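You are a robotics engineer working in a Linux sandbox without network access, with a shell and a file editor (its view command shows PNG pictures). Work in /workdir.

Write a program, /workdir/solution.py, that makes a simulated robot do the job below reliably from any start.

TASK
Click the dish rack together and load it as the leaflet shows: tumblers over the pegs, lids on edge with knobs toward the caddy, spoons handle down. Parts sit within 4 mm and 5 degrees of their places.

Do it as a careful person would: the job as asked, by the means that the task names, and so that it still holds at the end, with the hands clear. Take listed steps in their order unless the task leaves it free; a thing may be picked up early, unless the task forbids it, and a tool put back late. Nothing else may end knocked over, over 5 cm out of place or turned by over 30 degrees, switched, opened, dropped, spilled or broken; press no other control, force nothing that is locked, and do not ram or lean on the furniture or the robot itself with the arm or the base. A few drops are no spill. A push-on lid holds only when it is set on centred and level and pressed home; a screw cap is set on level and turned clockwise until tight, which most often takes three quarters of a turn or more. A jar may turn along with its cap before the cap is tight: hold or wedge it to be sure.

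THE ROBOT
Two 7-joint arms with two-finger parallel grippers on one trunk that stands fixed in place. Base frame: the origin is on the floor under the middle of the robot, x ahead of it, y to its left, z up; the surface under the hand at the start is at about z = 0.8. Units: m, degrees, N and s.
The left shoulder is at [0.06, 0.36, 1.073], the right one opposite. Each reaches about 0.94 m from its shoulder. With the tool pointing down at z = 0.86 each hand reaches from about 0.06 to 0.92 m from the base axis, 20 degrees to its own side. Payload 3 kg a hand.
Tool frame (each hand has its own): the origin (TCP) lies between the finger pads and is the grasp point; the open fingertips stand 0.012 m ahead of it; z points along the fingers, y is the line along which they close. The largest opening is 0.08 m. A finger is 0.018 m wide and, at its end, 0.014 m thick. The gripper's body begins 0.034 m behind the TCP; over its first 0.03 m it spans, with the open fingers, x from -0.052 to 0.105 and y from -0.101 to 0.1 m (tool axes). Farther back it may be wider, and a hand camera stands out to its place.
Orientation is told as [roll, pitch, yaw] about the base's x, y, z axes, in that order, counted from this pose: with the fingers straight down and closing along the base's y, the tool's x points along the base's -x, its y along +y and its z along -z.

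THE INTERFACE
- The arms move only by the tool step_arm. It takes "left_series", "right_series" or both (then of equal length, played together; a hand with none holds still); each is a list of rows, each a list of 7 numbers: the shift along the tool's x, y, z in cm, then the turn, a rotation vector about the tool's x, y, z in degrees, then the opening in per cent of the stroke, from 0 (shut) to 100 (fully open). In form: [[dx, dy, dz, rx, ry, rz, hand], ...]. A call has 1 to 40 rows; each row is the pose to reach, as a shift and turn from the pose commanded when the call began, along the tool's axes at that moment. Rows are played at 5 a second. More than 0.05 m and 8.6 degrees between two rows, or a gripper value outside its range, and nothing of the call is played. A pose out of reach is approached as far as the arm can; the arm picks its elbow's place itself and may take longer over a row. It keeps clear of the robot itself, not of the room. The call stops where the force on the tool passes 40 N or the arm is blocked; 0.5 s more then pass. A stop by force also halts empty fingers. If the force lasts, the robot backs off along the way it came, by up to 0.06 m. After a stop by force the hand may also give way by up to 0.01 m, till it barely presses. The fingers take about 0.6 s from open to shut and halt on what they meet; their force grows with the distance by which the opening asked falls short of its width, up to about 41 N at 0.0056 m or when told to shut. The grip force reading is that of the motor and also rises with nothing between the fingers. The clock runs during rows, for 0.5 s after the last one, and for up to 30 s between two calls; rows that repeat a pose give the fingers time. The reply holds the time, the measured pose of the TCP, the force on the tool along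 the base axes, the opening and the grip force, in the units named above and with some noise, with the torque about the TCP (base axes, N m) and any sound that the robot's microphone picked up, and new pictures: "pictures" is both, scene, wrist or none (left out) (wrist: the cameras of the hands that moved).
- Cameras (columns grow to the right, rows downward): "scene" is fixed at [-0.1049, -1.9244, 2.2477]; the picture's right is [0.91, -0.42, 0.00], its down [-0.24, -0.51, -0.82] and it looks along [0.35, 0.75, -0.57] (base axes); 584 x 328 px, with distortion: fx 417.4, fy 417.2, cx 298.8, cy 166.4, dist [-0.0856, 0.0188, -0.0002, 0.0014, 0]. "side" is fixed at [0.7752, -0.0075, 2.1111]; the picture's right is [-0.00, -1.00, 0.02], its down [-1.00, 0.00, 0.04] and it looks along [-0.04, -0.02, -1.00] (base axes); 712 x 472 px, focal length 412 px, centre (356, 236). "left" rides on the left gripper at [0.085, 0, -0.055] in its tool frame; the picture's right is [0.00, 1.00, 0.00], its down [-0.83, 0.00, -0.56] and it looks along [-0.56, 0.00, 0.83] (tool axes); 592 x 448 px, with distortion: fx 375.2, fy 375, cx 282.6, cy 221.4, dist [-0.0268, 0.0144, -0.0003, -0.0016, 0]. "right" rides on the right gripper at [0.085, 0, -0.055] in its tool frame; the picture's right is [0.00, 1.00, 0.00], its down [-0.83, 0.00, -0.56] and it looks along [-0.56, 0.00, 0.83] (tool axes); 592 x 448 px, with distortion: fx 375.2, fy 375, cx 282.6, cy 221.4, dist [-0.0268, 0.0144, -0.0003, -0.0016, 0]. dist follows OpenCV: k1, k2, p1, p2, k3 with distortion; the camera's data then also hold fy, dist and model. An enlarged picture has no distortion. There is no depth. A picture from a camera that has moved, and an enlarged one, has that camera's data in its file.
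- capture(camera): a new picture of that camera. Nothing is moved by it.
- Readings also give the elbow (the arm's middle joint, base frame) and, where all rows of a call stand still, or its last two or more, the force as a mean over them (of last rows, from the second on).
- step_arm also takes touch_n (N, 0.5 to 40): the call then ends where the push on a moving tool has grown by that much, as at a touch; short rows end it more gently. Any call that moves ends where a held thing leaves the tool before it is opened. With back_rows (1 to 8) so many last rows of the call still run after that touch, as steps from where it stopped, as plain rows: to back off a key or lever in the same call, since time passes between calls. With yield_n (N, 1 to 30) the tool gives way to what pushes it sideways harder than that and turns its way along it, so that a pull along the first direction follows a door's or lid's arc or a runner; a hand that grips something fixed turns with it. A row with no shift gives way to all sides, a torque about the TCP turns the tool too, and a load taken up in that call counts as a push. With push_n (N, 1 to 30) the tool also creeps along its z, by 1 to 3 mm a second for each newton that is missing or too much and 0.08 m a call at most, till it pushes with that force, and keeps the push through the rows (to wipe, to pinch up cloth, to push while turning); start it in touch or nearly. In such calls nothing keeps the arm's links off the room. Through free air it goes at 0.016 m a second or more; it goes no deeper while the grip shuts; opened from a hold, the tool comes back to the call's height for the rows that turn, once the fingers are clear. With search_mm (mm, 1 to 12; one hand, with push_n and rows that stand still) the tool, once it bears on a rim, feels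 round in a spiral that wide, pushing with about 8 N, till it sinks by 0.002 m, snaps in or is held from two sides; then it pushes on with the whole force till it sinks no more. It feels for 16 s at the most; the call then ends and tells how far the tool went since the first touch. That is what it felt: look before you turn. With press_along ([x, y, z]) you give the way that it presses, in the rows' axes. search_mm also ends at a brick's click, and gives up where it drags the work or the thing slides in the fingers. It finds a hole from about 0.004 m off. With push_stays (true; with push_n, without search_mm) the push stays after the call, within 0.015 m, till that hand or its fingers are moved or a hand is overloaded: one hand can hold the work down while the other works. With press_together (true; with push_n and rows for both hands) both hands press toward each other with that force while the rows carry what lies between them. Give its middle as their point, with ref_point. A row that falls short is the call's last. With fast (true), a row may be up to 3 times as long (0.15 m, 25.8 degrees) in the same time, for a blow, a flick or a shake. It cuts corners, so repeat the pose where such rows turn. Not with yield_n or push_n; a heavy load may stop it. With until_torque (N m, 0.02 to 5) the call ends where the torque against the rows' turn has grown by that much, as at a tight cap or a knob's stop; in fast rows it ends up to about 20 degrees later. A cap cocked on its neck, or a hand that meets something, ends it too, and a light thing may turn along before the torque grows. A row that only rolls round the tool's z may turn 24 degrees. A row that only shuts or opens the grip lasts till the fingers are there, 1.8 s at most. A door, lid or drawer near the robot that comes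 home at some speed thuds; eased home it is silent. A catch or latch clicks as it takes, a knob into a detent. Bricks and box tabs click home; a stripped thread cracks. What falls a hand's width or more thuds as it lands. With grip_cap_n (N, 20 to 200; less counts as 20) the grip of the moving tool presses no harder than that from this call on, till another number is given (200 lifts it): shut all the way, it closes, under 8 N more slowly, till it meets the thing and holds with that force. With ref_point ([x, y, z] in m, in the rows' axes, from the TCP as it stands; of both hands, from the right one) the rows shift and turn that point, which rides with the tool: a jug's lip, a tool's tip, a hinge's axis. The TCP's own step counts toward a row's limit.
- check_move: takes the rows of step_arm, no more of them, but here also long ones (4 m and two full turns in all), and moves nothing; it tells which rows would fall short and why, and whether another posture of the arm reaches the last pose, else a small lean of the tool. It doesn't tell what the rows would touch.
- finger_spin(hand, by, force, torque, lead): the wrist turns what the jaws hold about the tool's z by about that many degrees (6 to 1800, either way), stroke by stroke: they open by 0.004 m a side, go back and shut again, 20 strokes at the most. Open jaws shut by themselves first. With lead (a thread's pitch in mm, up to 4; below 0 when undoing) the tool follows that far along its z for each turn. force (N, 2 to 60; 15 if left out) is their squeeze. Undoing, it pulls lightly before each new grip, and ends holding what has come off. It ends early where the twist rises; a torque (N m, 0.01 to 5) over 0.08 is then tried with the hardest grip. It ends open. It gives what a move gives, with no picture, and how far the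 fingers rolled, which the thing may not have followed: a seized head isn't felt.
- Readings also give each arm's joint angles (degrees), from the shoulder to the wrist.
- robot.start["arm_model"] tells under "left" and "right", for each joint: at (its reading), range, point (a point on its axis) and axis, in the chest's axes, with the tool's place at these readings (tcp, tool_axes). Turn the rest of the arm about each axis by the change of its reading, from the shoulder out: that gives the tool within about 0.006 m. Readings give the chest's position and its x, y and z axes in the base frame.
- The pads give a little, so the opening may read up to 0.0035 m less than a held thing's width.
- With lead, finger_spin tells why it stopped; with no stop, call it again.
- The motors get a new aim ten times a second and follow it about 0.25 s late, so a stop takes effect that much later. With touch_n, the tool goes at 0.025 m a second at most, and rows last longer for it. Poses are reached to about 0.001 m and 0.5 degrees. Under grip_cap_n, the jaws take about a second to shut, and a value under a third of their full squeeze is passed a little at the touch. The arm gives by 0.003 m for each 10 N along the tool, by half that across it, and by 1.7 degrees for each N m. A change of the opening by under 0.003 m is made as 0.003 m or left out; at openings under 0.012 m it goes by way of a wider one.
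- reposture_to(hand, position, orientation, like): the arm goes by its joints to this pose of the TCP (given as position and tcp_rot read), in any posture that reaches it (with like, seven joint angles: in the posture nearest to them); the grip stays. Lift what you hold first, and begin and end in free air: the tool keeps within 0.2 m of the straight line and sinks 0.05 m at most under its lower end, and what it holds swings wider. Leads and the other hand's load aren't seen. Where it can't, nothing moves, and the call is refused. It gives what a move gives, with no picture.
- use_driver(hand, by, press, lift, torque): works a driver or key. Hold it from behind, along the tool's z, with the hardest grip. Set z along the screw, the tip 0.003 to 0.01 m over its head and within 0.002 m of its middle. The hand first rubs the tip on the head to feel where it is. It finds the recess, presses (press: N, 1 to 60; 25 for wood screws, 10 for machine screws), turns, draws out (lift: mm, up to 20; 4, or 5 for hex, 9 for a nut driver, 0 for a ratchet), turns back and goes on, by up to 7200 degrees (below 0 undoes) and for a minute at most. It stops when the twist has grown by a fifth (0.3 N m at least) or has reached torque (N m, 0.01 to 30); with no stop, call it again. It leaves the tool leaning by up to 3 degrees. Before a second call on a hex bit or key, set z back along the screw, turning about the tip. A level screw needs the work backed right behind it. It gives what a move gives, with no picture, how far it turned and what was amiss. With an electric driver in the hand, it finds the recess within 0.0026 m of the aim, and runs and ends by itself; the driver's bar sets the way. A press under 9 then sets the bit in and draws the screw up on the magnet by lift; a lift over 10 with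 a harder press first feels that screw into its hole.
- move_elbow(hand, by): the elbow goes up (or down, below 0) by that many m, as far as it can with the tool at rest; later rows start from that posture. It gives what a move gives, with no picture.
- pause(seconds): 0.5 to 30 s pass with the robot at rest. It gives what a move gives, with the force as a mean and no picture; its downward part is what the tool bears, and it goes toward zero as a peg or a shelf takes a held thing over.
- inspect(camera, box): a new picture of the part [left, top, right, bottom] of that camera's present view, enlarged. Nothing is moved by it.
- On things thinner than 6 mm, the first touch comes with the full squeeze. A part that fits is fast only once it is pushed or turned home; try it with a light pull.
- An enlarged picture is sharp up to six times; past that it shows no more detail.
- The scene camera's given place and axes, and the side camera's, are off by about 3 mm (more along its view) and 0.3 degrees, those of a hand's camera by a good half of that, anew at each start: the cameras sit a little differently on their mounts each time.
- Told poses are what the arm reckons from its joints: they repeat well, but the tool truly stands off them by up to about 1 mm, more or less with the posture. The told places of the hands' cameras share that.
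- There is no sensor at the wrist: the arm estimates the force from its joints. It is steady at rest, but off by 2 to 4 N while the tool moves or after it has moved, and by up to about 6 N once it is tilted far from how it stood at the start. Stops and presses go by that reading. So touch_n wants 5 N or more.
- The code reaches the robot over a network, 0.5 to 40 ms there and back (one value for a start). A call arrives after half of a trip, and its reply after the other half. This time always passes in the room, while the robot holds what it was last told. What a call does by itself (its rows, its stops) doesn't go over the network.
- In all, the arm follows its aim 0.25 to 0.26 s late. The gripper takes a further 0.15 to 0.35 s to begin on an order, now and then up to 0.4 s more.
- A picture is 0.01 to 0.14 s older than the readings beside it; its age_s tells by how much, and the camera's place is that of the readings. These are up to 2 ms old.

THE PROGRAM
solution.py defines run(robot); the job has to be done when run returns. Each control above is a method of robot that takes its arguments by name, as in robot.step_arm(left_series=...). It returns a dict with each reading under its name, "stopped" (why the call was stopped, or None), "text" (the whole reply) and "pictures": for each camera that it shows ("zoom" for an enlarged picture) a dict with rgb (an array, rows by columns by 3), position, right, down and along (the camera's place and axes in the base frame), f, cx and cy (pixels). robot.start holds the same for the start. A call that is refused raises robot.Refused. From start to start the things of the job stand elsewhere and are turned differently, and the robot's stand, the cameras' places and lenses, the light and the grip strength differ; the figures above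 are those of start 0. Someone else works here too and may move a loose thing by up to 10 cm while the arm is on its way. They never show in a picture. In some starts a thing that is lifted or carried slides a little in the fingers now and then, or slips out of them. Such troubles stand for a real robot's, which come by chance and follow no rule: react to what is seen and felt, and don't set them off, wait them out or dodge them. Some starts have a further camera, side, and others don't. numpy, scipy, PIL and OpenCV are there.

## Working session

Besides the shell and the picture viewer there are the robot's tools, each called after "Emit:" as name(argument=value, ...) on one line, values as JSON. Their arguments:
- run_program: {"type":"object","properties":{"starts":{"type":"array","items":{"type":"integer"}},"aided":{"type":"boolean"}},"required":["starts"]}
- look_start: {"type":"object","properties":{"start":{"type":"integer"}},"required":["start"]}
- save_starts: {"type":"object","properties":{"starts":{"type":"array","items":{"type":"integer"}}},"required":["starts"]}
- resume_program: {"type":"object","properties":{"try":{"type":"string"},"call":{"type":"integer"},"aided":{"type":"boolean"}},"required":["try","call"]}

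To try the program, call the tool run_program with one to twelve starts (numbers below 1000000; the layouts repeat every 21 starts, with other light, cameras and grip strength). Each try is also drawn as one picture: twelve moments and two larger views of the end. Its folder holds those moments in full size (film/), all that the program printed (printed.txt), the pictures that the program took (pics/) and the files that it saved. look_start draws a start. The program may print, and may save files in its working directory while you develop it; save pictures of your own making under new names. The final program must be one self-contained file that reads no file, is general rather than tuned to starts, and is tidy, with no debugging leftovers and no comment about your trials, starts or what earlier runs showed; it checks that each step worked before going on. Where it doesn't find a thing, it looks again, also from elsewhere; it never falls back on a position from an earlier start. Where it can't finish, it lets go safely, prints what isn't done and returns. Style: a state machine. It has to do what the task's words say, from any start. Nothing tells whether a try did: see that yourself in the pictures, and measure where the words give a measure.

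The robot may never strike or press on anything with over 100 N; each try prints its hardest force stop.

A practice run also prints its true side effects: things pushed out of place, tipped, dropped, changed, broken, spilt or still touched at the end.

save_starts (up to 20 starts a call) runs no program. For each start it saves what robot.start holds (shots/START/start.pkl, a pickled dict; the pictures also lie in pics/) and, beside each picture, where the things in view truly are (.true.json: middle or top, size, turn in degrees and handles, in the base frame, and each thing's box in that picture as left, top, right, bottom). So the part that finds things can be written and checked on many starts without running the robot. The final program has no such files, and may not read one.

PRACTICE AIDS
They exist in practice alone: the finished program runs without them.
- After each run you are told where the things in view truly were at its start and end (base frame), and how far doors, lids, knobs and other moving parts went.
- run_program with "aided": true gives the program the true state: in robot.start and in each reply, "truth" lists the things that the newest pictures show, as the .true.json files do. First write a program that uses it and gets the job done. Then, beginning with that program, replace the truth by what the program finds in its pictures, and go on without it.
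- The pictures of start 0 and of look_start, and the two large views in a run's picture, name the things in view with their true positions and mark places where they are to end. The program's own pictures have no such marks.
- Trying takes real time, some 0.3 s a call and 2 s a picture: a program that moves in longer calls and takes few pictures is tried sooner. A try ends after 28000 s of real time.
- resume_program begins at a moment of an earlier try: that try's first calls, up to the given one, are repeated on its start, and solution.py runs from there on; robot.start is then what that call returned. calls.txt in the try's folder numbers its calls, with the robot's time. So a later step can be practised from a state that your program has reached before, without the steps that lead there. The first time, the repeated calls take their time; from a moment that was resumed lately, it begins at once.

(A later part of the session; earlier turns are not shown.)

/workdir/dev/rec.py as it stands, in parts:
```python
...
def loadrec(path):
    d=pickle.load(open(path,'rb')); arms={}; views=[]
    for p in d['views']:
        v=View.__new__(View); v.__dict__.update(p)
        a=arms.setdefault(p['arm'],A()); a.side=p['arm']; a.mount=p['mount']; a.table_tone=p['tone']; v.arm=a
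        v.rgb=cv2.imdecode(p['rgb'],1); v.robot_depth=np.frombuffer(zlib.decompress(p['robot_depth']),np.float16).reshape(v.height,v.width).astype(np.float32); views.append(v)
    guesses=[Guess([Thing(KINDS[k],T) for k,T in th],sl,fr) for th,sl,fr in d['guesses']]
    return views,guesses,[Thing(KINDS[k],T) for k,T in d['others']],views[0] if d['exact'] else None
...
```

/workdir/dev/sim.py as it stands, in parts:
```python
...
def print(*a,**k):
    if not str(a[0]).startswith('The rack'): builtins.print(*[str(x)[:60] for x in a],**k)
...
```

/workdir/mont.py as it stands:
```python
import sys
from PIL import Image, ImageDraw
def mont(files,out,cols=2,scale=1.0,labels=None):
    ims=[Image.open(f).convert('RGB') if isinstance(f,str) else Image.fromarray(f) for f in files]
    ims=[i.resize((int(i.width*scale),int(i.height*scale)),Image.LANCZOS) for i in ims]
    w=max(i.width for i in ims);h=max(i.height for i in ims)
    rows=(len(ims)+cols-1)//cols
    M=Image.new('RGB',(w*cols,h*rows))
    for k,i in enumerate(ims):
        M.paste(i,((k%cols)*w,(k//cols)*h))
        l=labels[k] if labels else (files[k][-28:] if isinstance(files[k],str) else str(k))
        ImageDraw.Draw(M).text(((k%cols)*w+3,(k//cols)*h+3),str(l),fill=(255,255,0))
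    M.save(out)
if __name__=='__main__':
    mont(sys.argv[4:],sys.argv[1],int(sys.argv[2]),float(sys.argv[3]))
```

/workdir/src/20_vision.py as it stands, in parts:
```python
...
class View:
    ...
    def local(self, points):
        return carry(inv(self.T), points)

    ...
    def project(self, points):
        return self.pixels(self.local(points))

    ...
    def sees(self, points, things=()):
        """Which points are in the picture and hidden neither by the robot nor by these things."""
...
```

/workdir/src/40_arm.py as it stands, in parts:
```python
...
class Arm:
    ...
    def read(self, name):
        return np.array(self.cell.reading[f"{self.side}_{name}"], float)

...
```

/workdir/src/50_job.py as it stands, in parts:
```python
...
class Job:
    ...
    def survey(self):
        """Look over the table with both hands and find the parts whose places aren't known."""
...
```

```bash
cd /workdir && sed -n 222,275p src/50_job.py; for s in 5 8 7; do echo == $s; cat runs/028_start$s/printed.txt | head -30; done; ls runs/028_start5 runs/028_start5/rec | head -80
```

```text
        if abs(arm.width - move.grip.width) > 0.0035:
            raise Trouble(f"the jaws missed the {thing.kind.name}")
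        arm.load, arm.held = thing, inv(arm.T) @ thing.T
        for height, pace in ((0.01, 0.01), (thing.kind.lift - 0.01, 0.03)):
            if arm.nudge((0, 0, height), pace=pace)["stopped"]:
                raise Trouble(f"the {thing.kind.name} didn't come up")
        return self.carry

    def carry(self):
        """Take the thing to the hover over its new place."""
        self.move.arm.travel(self.move.leave.q_loaded)
        return self.align if self.bound_for_rack else self.set_down

    def set_down(self):
        """Stand the thing on the table."""
        move, arm = self.move, self.move.arm
        try:
            self.measure([arm.look()])
        except Trouble:
            if not self.in_doubt:
                raise
        arm.line(raised(move.end, 0.025) @ inv(arm.held), pace=0.02)
        arm.line(raised(move.end, -0.004) @ inv(arm.held), touch_n=7)
        arm.load, move.thing.T = None, move.end
        return self.release

    def align(self):
        """Bring the thing just over its seat, measuring both with the cameras of the two hands."""
        arm, load = self.move.arm, self.move.thing
        skin = carry(load.T, load.kind.solid.skin)
        near = np.vstack([carry(thing.T, thing.kind.solid.skin) for thing in self.landmarks()])
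        self.post_watcher((load.middle + carry(self.move.end, load.kind.solid.middle)) / 2,
                          near[np.argsort(cdist(near, skin).min(1))[:40]])
        for _ in range(2):
            self.measure([arm.look(), arm.other.look()])
            if not arm.fits(self.goal @ inv(arm.held)):
                raise Trouble(f"the {load.kind.name} has slid too far in the fingers")
            arm.line(raised(self.goal, load.kind.depth + 0.011) @ inv(arm.held), pace=0.02)
        return self.insert

    def insert(self):
        """Lower the thing into its seat; a panel is pressed till it clicks."""
        arm, seat = self.move.arm, self.seat
        reply = arm.line(self.goal @ inv(arm.held), touch_n=8)
        short = arm.load.T[2, 3] - self.goal[2, 3]
        if short > 0.01:
            if self.jams + 1 == len(GROPES):
                raise Trouble(f"the {seat.kind.name} doesn't go into its seat")
            self.jams += 1
            arm.nudge((0, 0, seat.kind.lift - short), pace=0.02)
            return self.align
        if seat.kind is PANEL:
            for _ in range(16):
                if "snap" in reply["text"]:
== 5
survey 1 missing []
#130 tumbler 1 grasp: the tumbler has left the hand
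survey 2 missing ['tumbler']
survey 3 missing ['tumbler']
survey 4 missing ['tumbler']
survey 5 missing ['tumbler']
survey 6 missing ['tumbler']
survey 7 missing ['tumbler']
survey 8 missing ['tumbler']
survey 9 missing ['tumbler']
survey 10 missing ['tumbler']
survey 11 missing ['tumbler']
survey 12 missing ['tumbler']
survey 13 missing ['tumbler']
survey 14 missing ['tumbler']
survey 15 missing ['tumbler']
survey 16 missing ['tumbler']
survey 17 missing ['tumbler']
survey 18 missing ['tumbler']
Not done: tumbler 6, basket, lid 1, lid 2, lid 3, lid 4, caddy, spoon 1, spoon 2, spoon 3, spoon 4, spoon 5
calls 862 sim 1154.6 real 1509
== 8
survey 1 missing []
#175 tumbler 3 grasp: the tumbler has left the hand
survey 2 missing ['tumbler']
survey 3 missing ['tumbler']
survey 4 missing ['tumbler']
survey 5 missing ['tumbler']
survey 6 missing ['tumbler']
survey 7 missing ['tumbler']
survey 8 missing ['tumbler']
survey 9 missing ['tumbler']
survey 10 missing ['tumbler']
survey 11 missing ['tumbler']
survey 12 missing ['tumbler']
survey 13 missing ['tumbler']
survey 14 missing ['tumbler']
survey 15 missing ['tumbler']
survey 16 missing ['tumbler']
survey 17 missing ['tumbler']
survey 18 missing ['tumbler']
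Not done: tumbler 6, basket, lid 1, lid 2, lid 3, lid 4, caddy, spoon 1, spoon 2, spoon 3, spoon 4, spoon 5
calls 831 sim 1107.9 real 1489
== 7
survey 1 missing []
#41 base carry: the base has left the hand
  #42 heard: thud
survey 2 missing ['base', 'caddy', 'panel']
survey 3 missing ['base']
survey 4 missing ['base']
survey 5 missing ['base']
survey 6 missing ['base']
survey 7 missing ['base']
survey 8 missing ['base']
survey 9 missing ['base']
survey 10 missing ['base']
survey 11 missing ['base']
survey 12 missing ['base']
survey 13 missing ['base']
survey 14 missing ['base']
survey 15 missing ['base']
survey 16 missing ['base']
survey 17 missing ['base']
survey 18 missing ['base']
Not done: base, end panel 1, end panel 2, tumbler 1, tumbler 2, tumbler 3, tumbler 4, tumbler 5, tumbler 6, basket, lid 1, lid 2, lid 3, lid 4, caddy, spoon 1, spoon 2, spoon 3, spoon 4, spoon 5
calls 709 sim 1081.1 real 1385
runs/028_start5:
calls.txt
film
film.png
log.txt
pics
printed.txt
rec
solution.py

runs/028_start5/rec:
0005_survey.pkl
0035_approach_base.pkl
0037_approach_base.pkl
0048_set_down_base.pkl
0054_check_base.pkl
0057_approach_panel.pkl
0059_approach_panel.pkl
0066_align_panel.pkl
0069_align_panel.pkl
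0085_check_panel.pkl
0089_approach_panel.pkl
0091_approach_panel.pkl
0101_align_panel.pkl
0104_align_panel.pkl
0120_check_panel.pkl
0124_approach_tumbler.pkl
0126_approach_tumbler.pkl
0137_survey.pkl
0174_survey.pkl
0206_approach_tumbler.pkl
0208_approach_tumbler.pkl
0218_align_tumbler.pkl
0221_align_tumbler.pkl
0228_check_tumbler.pkl
0233_approach_tumbler.pkl
0235_approach_tumbler.pkl
0243_align_tumbler.pkl
0246_align_tumbler.pkl
0253_check_tumbler.pkl
0258_approach_tumbler.pkl
0260_approach_tumbler.pkl
0270_align_tumbler.pkl
0273_align_tumbler.pkl
0280_check_tumbler.pkl
0285_approach_tumbler.pkl
0287_approach_tumbler.pkl
0295_align_tumbler.pkl
0298_align_tumbler.pkl
0305_check_tumbler.pkl
0310_approach_tumbler.pkl
0312_approach_tumbler.pkl
0321_align_tumbler.pkl
0324_align_tumbler.pkl
0331_check_tumbler.pkl
0338_survey.pkl
0372_survey.pkl
0409_survey.pkl
0443_survey.pkl
0478_survey.pkl
0515_survey.pkl
0549_survey.pkl
0583_survey.pkl
0620_survey.pkl
0654_survey.pkl
0688_survey.pkl
0725_survey.pkl
0759_survey.pkl
0793_survey.pkl
0830_survey.pkl
state0031.pkl
state0054.pkl
state0086.pkl
state0121.pkl
state0132.pkl
state0203.pkl
state0229.pkl
state0254.pkl
state0281.pkl
state0306.pkl
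```

View /workdir/runs/028_start5/film.png

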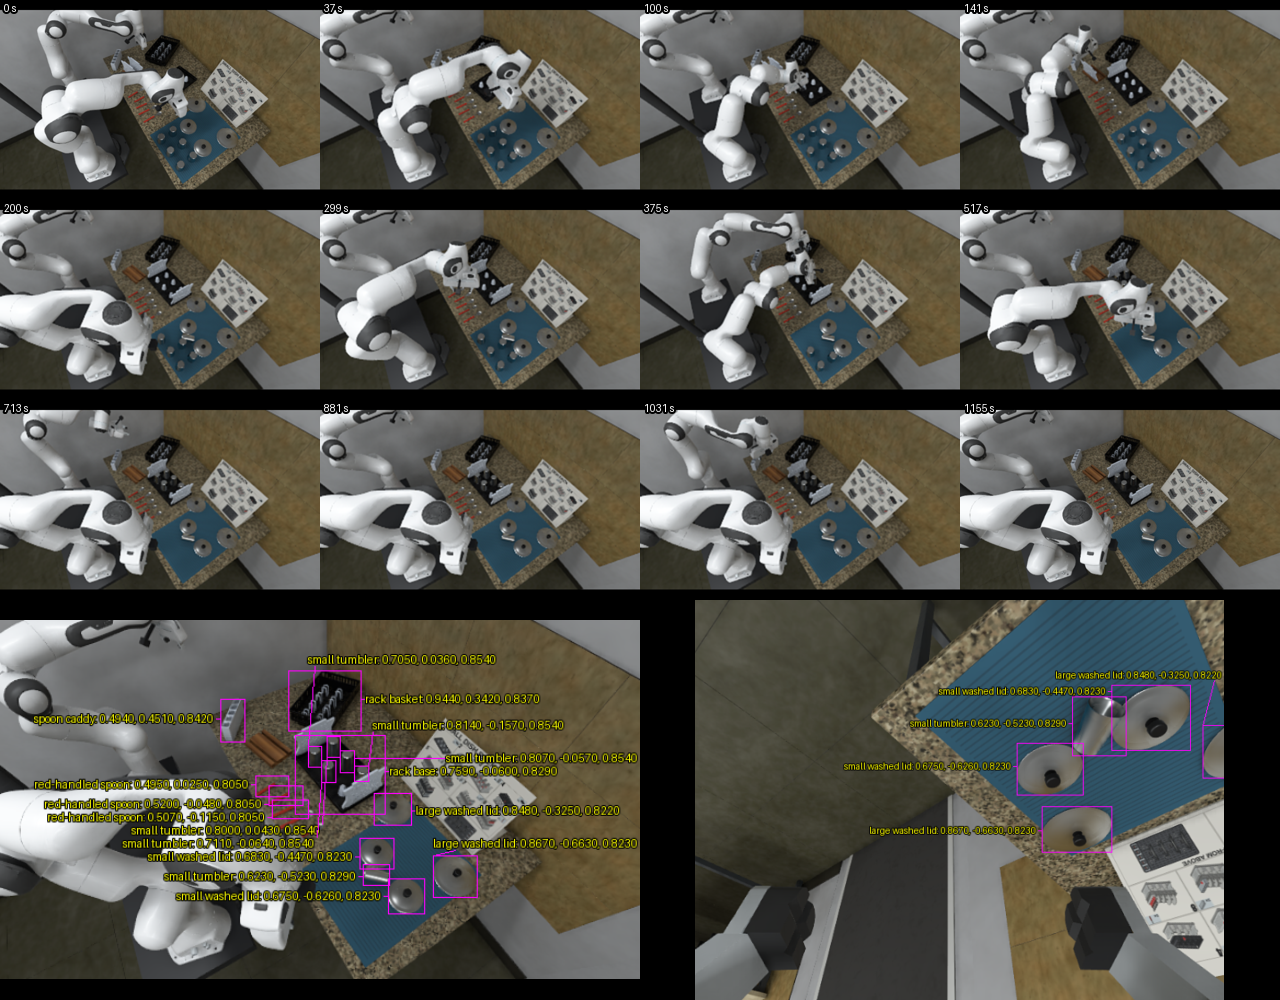

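```bash
cd /workdir && sed -n 318,360p src/50_job.py; grep -n -B12 -A4 "TROUBLE" runs/028_start5/log.txt | cut -c1-260 | head -40;  grep -n -B8 -A3 "TROUBLE" runs/028_start8/log.txt | cut -c1-260 | head -30; grep -n -B14 -A3 "TROUBLE" runs/028_start7/log.txt | cut -c1-260 | head -40
```

```text
    def finish(self):
        """Lower what is still held till it rests, let go, and take both hands away."""
        for arm in sorted(self.cell.arms, key=lambda arm: arm.T[2, 3]):
            if arm.load:
                for _ in range(4):
                    if arm.nudge((0, 0, -0.15), touch_n=7)["stopped"]:
                        break
                arm.load = None
                arm.set_jaws(self.move.grip.opening)
                arm.back_out(0.1)
            arm.travel(arm.home)

    # -- helpers of the states

    @property
    def seat(self):
        """The first empty seat."""
        return next((seat for seat in self.seats if not seat.thing), None)

    @property
    def rack(self):
        return [seat.thing for seat in self.seats if seat.thing]

    @property
    def bound_for_rack(self):
        return self.seat.carrier and not self.parks

    @property
    def goal(self):
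        """Where the load is to go; after a jam, a little to one side."""
        return shifted(self.seat.T @ self.entry, GROPES[self.jams])

    def find(self, kind):
        return [thing for thing in self.cell.things if thing.kind is kind]

    def loose(self, kind):
        return [thing for thing in self.find(kind) if thing not in self.rack]

    def missing(self, kind):
        return sum(seat.kind is kind for seat in self.seats) - len(self.find(kind))

    def shift_rack(self, move):
        for thing in self.rack:
144-  #122 t=180.5 l repo p=[0.3727, 0.4981, 1.2491] r=[0.0, -9.9, 23.8] F=[0.0, -1.0, -0.5] w=0.0796
145-  #123 t=185.0 r repo p=[0.5581, -0.4341, 0.971] r=[0.1, -23.9, 135.2] F=[0.0, 2.2, -1.4] w=0.0796
146-    fit@124 approach tumbler [0.1 0.7 -0.2] [-0.1 -0.2 0.2] s=0.68 n=57
147-    fit@124 approach tumbler [0.0 0.8 -1.0] [-0.6 -0.9 0.5] s=0.64 n=51
148-  #125 t=186.2 r step p=[0.558, -0.4324, 0.9061] r=[0.2, -23.9, 135.2] F=[-0.5, 2.1, 1.3] w=0.0734
149-    fit@126 approach tumbler [0.6 -0.3 0.1] [-0.2 -0.2 0.2] s=0.53 n=24
150-    fit@126 approach tumbler [-1.1 1.3 -0.2] [-2.9 -3.8 -0.3] s=0.41 n=22
151-  #127 t=188.2 r step p=[0.5582, -0.4336, 0.8711] r=[-0.5, -23.6, 135.4] F=[0.8, 1.9, -0.2] w=0.0734
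152-STATE grasp tumbler 1
153-  #128 t=190.1 r step p=[0.5581, -0.4337, 0.8711] r=[-0.5, -23.6, 135.4] F=[0.8, 1.9, -0.2] w=0.0457
154-  #129 t=191.0 r step p=[0.5581, -0.4334, 0.8807] r=[-0.5, -23.6, 135.4] F=[0.6, 1.4, -1.9] w=0.0457
155-  #130 t=192.3 r step p=[0.5585, -0.4333, 0.9512] r=[-0.4, -23.7, 135.8] F=[-0.3, 1.7, -0.3] w=0.0105 stopped in row 3 (right hand): the held thing left the tool; the commanded pose is now the measured one
156:TROUBLE the tumbler has left the hand
157-STATE recover tumbler 1
158-  #131 t=193.6 r step p=[0.5583, -0.4334, 0.9512] r=[-0.4, -23.7, 135.7] F=[-0.4, 1.5, -0.1] w=0.0741
159-  #132 t=195.1 r step p=[0.5861, -0.4623, 1.0427] r=[-0.4, -23.7, 135.7] F=[-0.3, 1.7, -0.7] w=0.0741
160-STATE choose tumbler 1
219-    fit@169 approach tumbler [-0.0 0.6 0.2] [-0.0 0.0 -0.2] s=0.90 n=85
220-  #170 t=233.1 r step p=[0.558, -0.4843, 0.9069] r=[-0.1, 36.2, 45.5] F=[2.6, -2.2, -0.6] w=0.0739
221-    fit@171 approach tumbler [0.3 0.2 0.2] [-0.0 -0.0 -0.0] s=0.90 n=86
222-  #172 t=235.1 r step p=[0.5576, -0.4845, 0.8713] r=[-0.1, 36.2, 45.0] F=[1.5, -1.8, -1.1] w=0.0739
223-STATE grasp tumbler 3
224-  #173 t=236.7 r step p=[0.5577, -0.4847, 0.8713] r=[-0.1, 36.2, 45.0] F=[2.0, -1.9, -0.8] w=0.0454
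225-  #174 t=237.6 r step p=[0.5579, -0.4844, 0.881] r=[-0.1, 36.2, 45.0] F=[2.4, -0.8, -3.0] w=0.0454
226-  #175 t=238.7 r step p=[0.5584, -0.4852, 0.9508] r=[-0.2, 35.9, 45.1] F=[3.4, -0.1, -3.0] w=0.0356 stopped in row 3 (right hand): the held thing left the tool; the commanded pose is now the measured one
227:TROUBLE the tumbler has left the hand
228-STATE recover tumbler 3
229-  #176 t=240.1 r step p=[0.5582, -0.4851, 0.951] r=[-0.2, 36.0, 45.0] F=[3.0, -0.9, -3.0] w=0.0736
230-  #177 t=241.6 r step p=[0.5992, -0.4434, 1.032] r=[-0.1, 35.9, 45.1] F=[1.2, -0.4, -0.8] w=0.0736
24-STATE approach base
25-  #31 t=68.7 l repo p=[0.372, 0.499, 1.2492] r=[0.2, -10.0, 23.7] F=[-0.3, -1.0, -1.6] w=0.0799
26-  #32 t=71.8 r repo p=[0.7673, -0.3907, 1.279] r=[-29.2, 17.1, 96.9] F=[-2.9, 0.8, -0.8] w=0.0799
27-  #33 t=73.9 r repo p=[0.8743, -0.1583, 0.9319] r=[0.2, 30.1, 176.8] F=[-1.0, 0.6, -0.6] w=0.0799
28-    fit@34 approach base [-0.1 -1.2 0.3] [-0.1 -0.0 0.0] s=0.94 n=90
29-  #35 t=75.1 r step p=[0.8743, -0.1595, 0.8682] r=[0.0, 29.7, 176.6] F=[-2.2, 0.7, -1.3] w=0.0237
30-    fit@36 approach base [-0.0 0.7 0.2] [-0.1 0.0 0.1] s=0.96 n=93
31-  #37 t=77.2 r step p=[0.8742, -0.158, 0.8333] r=[0.2, 30.0, 177.2] F=[-1.6, 0.2, -0.2] w=0.0237
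32-STATE grasp base
33-  #38 t=78.3 r step p=[0.8743, -0.1581, 0.8333] r=[0.2, 30.0, 176.9] F=[-2.7, -0.5, 0.7] w=0.0048
34-  #39 t=79.0 r step p=[0.8737, -0.1581, 0.8412] r=[1.0, 30.0, 177.7] F=[-1.7, 1.2, -5.9] w=0.0048
35-  #40 t=80.1 r step p=[0.8738, -0.1586, 0.8834] r=[0.3, 29.9, 177.3] F=[-0.4, 0.8, -5.2] w=0.0048
36-STATE carry base
37-  #41 t=83.6 r repo p=[0.5075, 0.071, 1.1685] r=[-3.4, 6.8, 110.9] F=[-1.0, -0.8, -1.1] w=0.0
38:TROUBLE the base has left the hand
39-STATE recover base
40-  #42 t=84.7 r step p=[0.5078, 0.0712, 1.1679] r=[-3.5, 7.6, 110.9] F=[-2.0, -0.5, -0.8] w=0.0241 heard: thud
41-  #43 t=86.2 r step p=[0.4965, 0.081, 1.2661] r=[-3.5, 7.5, 110.9] F=[0.7, -0.5, -0.4] w=0.0241
```

```bash
cd /workdir && cat dev/sim.py dev/fake.py dev/all9.sh; for d in runs/02[6-8]_start*; do echo == $d; awk '/STATE grasp base/{f=1} /STATE set_down base|STATE recover base/{f=0} f' $d/log.txt | grep '#' | tail -n +3 | cut -c1-90; done 2>/dev/null | head -120
```

```text
# kinematic dry run of the whole job on a surveyed layout
exec(open('dev/fake.py').read())
kinds={k.name:k for k in list(globals().values()) if isinstance(k,Kind)}
class Kin:
    class Refused(Exception): pass
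    def __init__(s,start): s.start=start; s.l=dict(start); s.job=None; s.calls=0; s.travel=0
    def arm(s,h): return [a for a in s.job.cell.arms if a.side==h][0]
    def put(s,h,q):
        T=s.arm(h).chain.forward(q)[0][0]; s.l=dict(s.l); s.l.update({h+'_position':T[:3,3],h+'_tcp_rot':roll_pitch_yaw(T),h+'_joint angles':q,'stopped':None,'text':'snap'}); s.calls+=1; return s.l
    def reposture_to(s,hand,position,orientation,like): s.travel+=1; a=s.arm(hand); s.top=max(getattr(s,'top',0),a.chain.forward(np.linspace(a.q,like,10))[0][:,2,3].max()); return s.put(hand,np.array(like))
    def step_arm(s,**kw):
        h='left' if 'left_series' in kw else 'right'; a=s.arm(h); T0=a.T; q=a.q[None]
        for r in kw[h+'_series']:
            q,c=a.chain.solve((T0@twist(np.r_[np.array(r[:3])/100,np.radians(r[3:6])]))[None],q,8)
            if not np.isfinite(c[0]): print('   IK short',h)
        s.put(h,q[0]); s.l[h+'_grip_width']=r[6]/1250 if r[6] else s.job.move.grip.width; return s.l
def fit(views,guesses,*a,**k): return [Match(np.eye(4),1.0,1.0) for g in guesses]
Arm.look=lambda s:None
class Dry(Job):
    def survey(s):
        if s.surveys: return s.finish
        s.surveys=1
        for a in s.cell.arms: s.cell.reading=s.cell.robot.put(a.side,a.home)
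        return s.choose
    def carry(s):
        r=s.cell.robot; r.top=0; n=r.travel; x=Job.carry(s); s.log.append('h%d:%d'%(r.top*100-80,r.travel-n)) if len(sys.argv)<3 else 0; return x
    def approach(s):
        m=s.move; s.log.append(f"{s.seat.name[:3]}{'P' if s.parks else ''}:{m.arm.side[0]}{m.thing.kind.grips.index(m.grip) if 0 else [g is m.grip for g in m.thing.kind.grips].index(True)}/{m.cost:.0f}"+(f'@{m.end[0,3]:.2f},{m.end[1,3]:.2f},{heading(m.end):.0f}' if s.parks or not s.seat.carrier else ''))
        return Job.approach(s)
    def finish(s):
        if s.seat:
            k=s.seat.kind; th=[t for t in s.cell.things if t.kind is k and t not in s.rack][0]
            for a in s.cell.arms if len(sys.argv)<3 else ():
                print('   why',s.seat.name,a.side,a.visits(th,k.grips,k.alike([th.T]))[0].min(1).round(0),a.visits(th,k.grips,k.alike([s.seat.T@s.seat.entries[0]]))[0].min(1).round(0) if s.seat.carrier else '')
            pickle.dump([(t.kind.name,t.T) for t in s.cell.things],open(f'/tmp/stuck{n}.pkl','wb'))
    def post_watcher(s,*a):
        o=s.move.arm.other; q=o.q; Job.post_watcher(s,*a)
        if np.allclose(q,o.q): s.log.append('NOWATCH')
import builtins
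def print(*a,**k):
    if not str(a[0]).startswith('The rack'): builtins.print(*[str(x)[:60] for x in a],**k)
for n in map(int,sys.argv[1:]):
    d=pickle.load(open(f'sv/{n}.pkl','rb')); r=Kin(d['start']); j=r.job=Dry(r); j.log=[]; t=time.time()
    j.cell.things=th=[Thing(kinds[k],T) for k,T in pickle.load(open(f'sv/found{n}.pkl','rb'))]
    p=[x for x in th if x.kind is PANEL]; th.append(Thing(HOLDER,pose(*(p[0].middle+p[1].middle)[:2]/2,TABLE,rz=heading(p[0].T))))
    j.run(); print(n,'%.0fs'%(time.time()-t),r.calls,r.travel,*[x for x in j.log if len(sys.argv)<3 or '@' in x or '/' not in x or float(x.split('/')[1])>(7 if 'spo' in x else 4)],flush=True)
import pickle,glob,json,time,sys
for f in sorted(glob.glob('/workdir/src/*.py')): exec(compile(open(f).read(),f,'exec'))
exec(open('/workdir/dev/spy.py').read())
np.set_printoptions(precision=3,suppress=True,linewidth=170)
class Fake:
    class Refused(Exception): pass
    def __init__(s,n):
        s.start=pickle.load(open(f'/workdir/shots/{n}/start.pkl','rb')); s.l=dict(s.start)
        s.start['truth']=json.load(open(glob.glob(f'/workdir/shots/{n}/pics/*side.true.json')[0]))['things']
from mont import mont
def load(path):
    d=pickle.load(open(path,'rb'))
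    class R: start=d['start']
    cell=Cell(R); views=[unpack(v,cell.arms) for v in d['views']]
    return cell,views,d
export OMP_NUM_THREADS=1 OPENBLAS_NUM_THREADS=1; python $1 0 1 2 3 4 5 6 7 8 9 10 > /tmp/a.txt 2>&1 & python $1 11 12 13 14 15 16 17 18 19 20 > /tmp/b.txt 2>&1; wait; cat /tmp/a.txt /tmp/b.txt
== runs/026_start1
  #37 t=74.2 r step p=[0.861, -0.1269, 0.8826] r=[0.4, 29.9, 173.7] F=[1.2, -1.4, -3.6] w=
  #38 t=78.5 r repo p=[0.8612, -0.1274, 0.9276] r=[0.3, 30.0, 173.6] F=[-0.4, -0.7, -3.3] 
  #39 t=79.4 r repo p=[0.8611, -0.1276, 0.9706] r=[0.3, 30.0, 173.6] F=[0.5, -0.2, -3.2] w
  #40 t=80.4 r repo p=[0.8609, -0.1275, 1.0152] r=[0.3, 30.0, 173.6] F=[1.4, -2.0, -4.2] w
  #41 t=81.4 r repo p=[0.8606, -0.1272, 1.0586] r=[0.3, 29.9, 173.6] F=[1.1, 0.0, -4.7] w=
  #42 t=84.4 r repo p=[0.6528, -0.063, 1.0151] r=[0.5, 29.3, 86.3] F=[2.6, -0.3, -2.8] w=0
  #43 t=85.5 r repo p=[0.6524, -0.0626, 0.9257] r=[0.4, 30.0, 86.3] F=[1.8, -0.3, -3.8] w=
  #44 t=86.3 r repo p=[0.6527, -0.062, 0.8833] r=[-0.3, 30.0, 85.8] F=[0.9, -0.8, -3.6] w=
== runs/026_start10
  #37 t=74.0 r step p=[0.8073, -0.1438, 0.8798] r=[0.0, 14.9, 166.4] F=[0.5, -0.9, -3.7] w
  #38 t=76.5 r repo p=[0.7447, -0.1072, 1.0124] r=[-0.4, 9.8, 135.7] F=[-0.1, -0.9, -3.2] 
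  #39 t=78.0 r repo p=[0.6833, -0.0692, 1.0121] r=[1.4, 11.6, 105.5] F=[1.1, -2.3, -3.8] w
  #40 t=79.3 r repo p=[0.6515, -0.0502, 0.8799] r=[0.0, 14.9, 90.0] F=[-0.9, -0.8, -3.9] w
== runs/026_start14
  #37 t=72.3 r step p=[0.7006, -0.1584, 0.8785] r=[0.4, 0.1, 83.4] F=[-0.4, 1.0, -5.1] w=0
  #38 t=73.3 r repo p=[0.6624, -0.1199, 0.8782] r=[0.1, 0.0, 89.8] F=[0.7, -0.2, -3.0] w=0
== runs/026_start2
  #37 t=70.8 r step p=[0.6386, -0.0537, 0.8776] r=[0.4, 0.1, 80.8] F=[-0.6, 1.1, -3.3] w=0
  #38 t=71.9 r repo p=[0.6516, -0.0793, 0.8782] r=[0.1, 0.2, 89.7] F=[-2.1, 0.9, -3.9] w=0
== runs/026_start4
  #37 t=71.8 r step p=[0.6277, -0.1761, 0.8771] r=[0.3, 0.0, 94.7] F=[-0.6, 0.2, -5.4] w=0
  #38 t=73.7 r repo p=[0.6521, -0.1106, 0.8789] r=[0.0, 0.1, 90.2] F=[0.0, -0.6, -5.5] w=0
== runs/026_start6
  #37 t=73.4 r step p=[0.8482, -0.015, 0.8809] r=[0.0, 30.0, -161.5] F=[-0.7, 0.3, -4.6] w
  #38 t=89.0 r repo p=[0.8486, -0.0158, 1.0568] r=[-0.1, 30.1, -161.6] F=[-0.4, -1.1, -4.6
  #39 t=92.4 r repo p=[0.7741, -0.0491, 1.0583] r=[-12.0, -12.3, 87.8] F=[-0.6, 0.3, -5.4]
  #40 t=94.3 r repo p=[0.7372, -0.0661, 1.1012] r=[11.0, -12.3, 27.7] F=[0.8, 1.3, -4.3] w
  #41 t=97.5 r repo p=[0.6619, -0.0998, 0.8825] r=[-0.4, 29.9, -90.1] F=[-1.0, 0.2, -4.8] 
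== runs/027_start10
== runs/028_start11
  #39 t=79.5 r step p=[0.6782, -0.15, 0.8782] r=[0.3, 0.1, 98.1] F=[0.5, 0.8, -2.9] w=0.00
  #40 t=80.6 r repo p=[0.6527, -0.1001, 0.8779] r=[0.2, 0.1, 89.9] F=[0.7, 0.3, -2.6] w=0.
== runs/028_start12
  #40 t=79.2 r step p=[0.6288, -0.051, 0.8782] r=[0.1, 0.0, 89.9] F=[0.3, -0.6, -3.9] w=0.
  #41 t=80.1 r repo p=[0.652, -0.0497, 0.8776] r=[0.0, 0.0, 90.0] F=[-0.2, 0.2, -4.2] w=0.
== runs/028_start13
  #40 t=80.4 r step p=[0.65, -0.0234, 0.8784] r=[0.1, -0.2, 95.5] F=[-0.6, 1.4, -4.2] w=0.
  #41 t=82.1 r repo p=[0.6526, -0.0302, 0.8785] r=[-0.1, -0.2, 90.3] F=[-0.1, 1.1, -4.0] w
== runs/028_start15
  #39 t=77.6 r step p=[0.6675, -0.1813, 0.8777] r=[0.1, -0.1, 86.6] F=[-0.2, 0.2, -4.4] w=
  #40 t=78.7 r repo p=[0.6522, -0.14, 0.878] r=[0.0, 0.0, 90.1] F=[-1.6, -0.6, -3.3] w=0.0
== runs/028_start16
  #40 t=79.7 r step p=[0.648, -0.1242, 0.8772] r=[1.0, -0.1, 93.3] F=[-1.1, -0.7, -4.9] w=
  #41 t=80.6 r repo p=[0.652, -0.1106, 0.8777] r=[0.0, -0.3, 90.2] F=[-0.6, -1.4, -4.6] w=
== runs/028_start17
  #40 t=79.1 r step p=[0.6238, -0.0887, 0.8779] r=[0.1, 0.3, 87.5] F=[0.5, 0.9, -4.0] w=0.
  #41 t=80.0 r repo p=[0.6523, -0.0902, 0.8776] r=[0.0, 0.1, 89.8] F=[1.7, -1.0, -3.8] w=0
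== runs/028_start18
  #69 t=117.3 r step p=[0.6954, -0.1259, 0.8773] r=[0.2, -0.2, 96.6] F=[-1.1, -1.0, -5.1] 
  #70 t=118.3 r repo p=[0.6621, -0.1107, 0.878] r=[0.0, -0.2, 90.1] F=[0.1, -0.8, -4.6] w=
== runs/028_start3
  #39 t=80.0 r step p=[0.6947, -0.1306, 0.8778] r=[0.1, 0.0, 107.2] F=[1.1, -0.7, -5.0] w=
  #40 t=81.2 r repo p=[0.6523, -0.1003, 0.8776] r=[0.0, -0.2, 90.5] F=[0.7, 0.1, -4.4] w=0
== runs/028_start5
  #41 t=84.7 r step p=[0.8339, -0.1622, 0.8796] r=[0.3, 15.2, -168.8] F=[-1.4, 1.9, -4.5] 
  #42 t=89.1 r repo p=[0.8339, -0.1624, 0.9685] r=[0.4, 15.3, -168.6] F=[-0.7, 1.3, -4.0] 
  #43 t=90.0 r repo p=[0.8337, -0.1628, 1.0564] r=[0.4, 15.2, -168.7] F=[-0.4, 1.0, -4.9] 
  #44 t=91.2 r repo p=[0.7976, -0.1436, 1.0558] r=[-0.7, 11.2, 172.9] F=[-2.0, 1.6, -4.3] 
  #45 t=93.5 r repo p=[0.6892, -0.0868, 1.0123] r=[2.1, 11.4, 114.6] F=[0.9, 0.3, -4.5] w=
  #46 t=94.8 r repo p=[0.6527, -0.0677, 0.924] r=[0.1, 14.6, 94.2] F=[-0.3, 0.2, -4.4] w=0
  #47 t=95.6 r repo p=[0.6528, -0.067, 0.8806] r=[0.0, 14.9, 94.0] F=[0.1, 0.6, -2.3] w=0.
== runs/028_start7
  #40 t=80.1 r step p=[0.8738, -0.1586, 0.8834] r=[0.3, 29.9, 177.3] F=[-0.4, 0.8, -5.2] w
  #41 t=83.6 r repo p=[0.5075, 0.071, 1.1685] r=[-3.4, 6.8, 110.9] F=[-1.0, -0.8, -1.1] w=
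== runs/028_start8
  #39 t=78.2 r step p=[0.6166, -0.0977, 0.878] r=[0.3, 0.0, 90.8] F=[0.0, 0.1, -6.0] w=0.0
  #40 t=79.2 r repo p=[0.6519, -0.0898, 0.8785] r=[-0.2, 0.2, 90.3] F=[1.8, 0.5, -4.4] w=0
== runs/028_start9
  #40 t=83.8 r step p=[0.6916, -0.0672, 0.8779] r=[0.2, 0.1, 84.4] F=[-1.3, 1.0, -5.4] w=0
  #41 t=84.9 r repo p=[0.6628, -0.0818, 0.8782] r=[0.2, 0.0, 86.1] F=[-0.1, 1.2, -5.1] w=0
```

```bash
cd /workdir && for f in $(grep -l "left the hand" runs/*/log.txt); do echo == $f; grep -B4 "TROUBLE.*left the hand" $f | cut -c1-130; done
```

```text
== runs/026_start10/log.txt
    fit@489 align small lid [-0.9 0.0 1.5] [-0.1 0.1 0.1] s=0.59 n=649 | basket [0.1 -0.0 -0.2] [-0.0 0.0 -0.0] s=0.66 n=1396
  #491 t=666.7 r step p=[0.7641, -0.0812, 1.0799] r=[1.4, 44.2, -90.6] F=[1.0, 0.3, 0.2] w=0.001 stopped in row 3 (right hand): th
STATE insert lid 3
  #492 t=668.2 r step p=[0.7634, -0.0811, 1.0693] r=[1.8, 42.7, -90.6] F=[-0.5, 0.0, 0.5] w=0.001 stopped in row 1 (right hand): t
TROUBLE the small lid has left the hand
== runs/026_start2/log.txt
    fit@466 align small lid [1.6 0.1 -2.7] [0.9 -1.7 -0.7] s=0.59 n=653 | basket [-0.0 0.1 0.2] [0.0 0.0 -0.0] s=0.76 n=1180
  #468 t=635.7 r step p=[0.7574, -0.0895, 1.0534] r=[-1.3, 53.9, -91.0] F=[-0.7, -0.7, 1.3] w=0.0 stopped in row 3 (right hand): t
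STATE insert lid 3
  #469 t=636.8 r step p=[0.7578, -0.0907, 1.0534] r=[-0.7, 54.1, -90.5] F=[-0.1, -0.2, 3.4] w=0.0 stopped in row 1 (right hand): t
TROUBLE the small lid has left the hand
== runs/028_start15/log.txt
STATE grasp tumbler 2
  #184 t=275.0 r step p=[0.5155, -0.5402, 0.8707] r=[0.3, -11.7, 88.9] F=[0.4, 0.4, 2.5] w=0.0469
  #185 t=275.9 r step p=[0.5155, -0.5402, 0.8806] r=[0.3, -11.7, 88.9] F=[0.2, -0.5, -0.7] w=0.0469
  #186 t=277.2 r step p=[0.5159, -0.5406, 0.9514] r=[0.1, -11.5, 88.9] F=[-0.4, -0.1, -0.7] w=0.0357 stopped in row 3 (right hand)
TROUBLE the tumbler has left the hand
== runs/028_start16/log.txt
STATE grasp tumbler 3
  #169 t=233.6 r step p=[0.5569, -0.5088, 0.8722] r=[0.1, 36.1, 45.3] F=[-1.5, -0.2, 1.5] w=0.0452
  #170 t=234.5 r step p=[0.5564, -0.5091, 0.8819] r=[0.1, 36.2, 45.3] F=[-2.0, 0.5, -0.3] w=0.0452
  #171 t=235.6 r step p=[0.5565, -0.5093, 0.9518] r=[0.0, 35.7, 45.4] F=[-1.5, -0.3, 0.4] w=0.0167 stopped in row 3 (right hand): 
TROUBLE the tumbler has left the hand
== runs/028_start5/log.txt
STATE grasp tumbler 1
  #128 t=190.1 r step p=[0.5581, -0.4337, 0.8711] r=[-0.5, -23.6, 135.4] F=[0.8, 1.9, -0.2] w=0.0457
  #129 t=191.0 r step p=[0.5581, -0.4334, 0.8807] r=[-0.5, -23.6, 135.4] F=[0.6, 1.4, -1.9] w=0.0457
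  #130 t=192.3 r step p=[0.5585, -0.4333, 0.9512] r=[-0.4, -23.7, 135.8] F=[-0.3, 1.7, -0.3] w=0.0105 stopped in row 3 (right hand
TROUBLE the tumbler has left the hand
== runs/028_start7/log.txt
  #39 t=79.0 r step p=[0.8737, -0.1581, 0.8412] r=[1.0, 30.0, 177.7] F=[-1.7, 1.2, -5.9] w=0.0048
  #40 t=80.1 r step p=[0.8738, -0.1586, 0.8834] r=[0.3, 29.9, 177.3] F=[-0.4, 0.8, -5.2] w=0.0048
STATE carry base
  #41 t=83.6 r repo p=[0.5075, 0.071, 1.1685] r=[-3.4, 6.8, 110.9] F=[-1.0, -0.8, -1.1] w=0.0
TROUBLE the base has left the hand
== runs/028_start8/log.txt
STATE grasp tumbler 3
  #173 t=236.7 r step p=[0.5577, -0.4847, 0.8713] r=[-0.1, 36.2, 45.0] F=[2.0, -1.9, -0.8] w=0.0454
  #174 t=237.6 r step p=[0.5579, -0.4844, 0.881] r=[-0.1, 36.2, 45.0] F=[2.4, -0.8, -3.0] w=0.0454
  #175 t=238.7 r step p=[0.5584, -0.4852, 0.9508] r=[-0.2, 35.9, 45.1] F=[3.4, -0.1, -3.0] w=0.0356 stopped in row 3 (right hand):
TROUBLE the tumbler has left the hand
```

```bash
cd /workdir && grep -l "left the tool" runs/*/log.txt | tr '\n' ' '; cat > dev/crop.py <<'EOF'
exec(open('/workdir/dev/rec.py').read())
def crops(path, point, half=0.09, size=200):
    views,_,_,_=loadrec(path); out=[]
    for v in views:
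        if v.sees(np.array([point]))[0]:
            uv=v.project(np.array([point]))[0]; z=v.local(np.array([point]))[0,2]; r=half*v.focal[0]/z
            M=np.array([[size/2/r,0,size/2-uv[0]*size/2/r],[0,size/2/r,size/2-uv[1]*size/2/r]])
            out.append(cv2.warpAffine(v.rgb,M,(size,size),flags=cv2.INTER_CUBIC)[...,::-1])
    return out
def grid(ims,cols,out):
    while len(ims)%cols: ims.append(ims[0]*0)
    cv2.imwrite(out,np.vstack([np.hstack(ims[i:i+cols]) for i in range(0,len(ims),cols)]))
EOF
python - <<'EOF'
exec(open('/workdir/dev/crop.py').read())
ims=[]
for p,pt in (('runs/028_start5/rec/0137_survey.pkl',(0.623,-0.523,0.829)),('runs/028_start5/rec/0174_survey.pkl',(0.623,-0.523,0.829)),(sorted(glob.glob('runs/028_start8/rec/*survey.pkl'))[1],(0.631,-0.478,0.829)),(sorted(glob.glob('runs/028_start8/rec/*survey.pkl'))[2],(0.631,-0.478,0.829))):
    c=crops(p,pt); print(len(c)); ims+=c[:6]+[c[0]*0]*(6-len(c))
grid(ims,6,'v/c.png')
EOF
```

```text
runs/025_start0/log.txt runs/026_start1/log.txt runs/026_start2/log.txt runs/026_start6/log.txt runs/028_start15/log.txt runs/028_start16/log.txt runs/028_start5/log.txt runs/028_start8/log.txt 7
6
6
6
```

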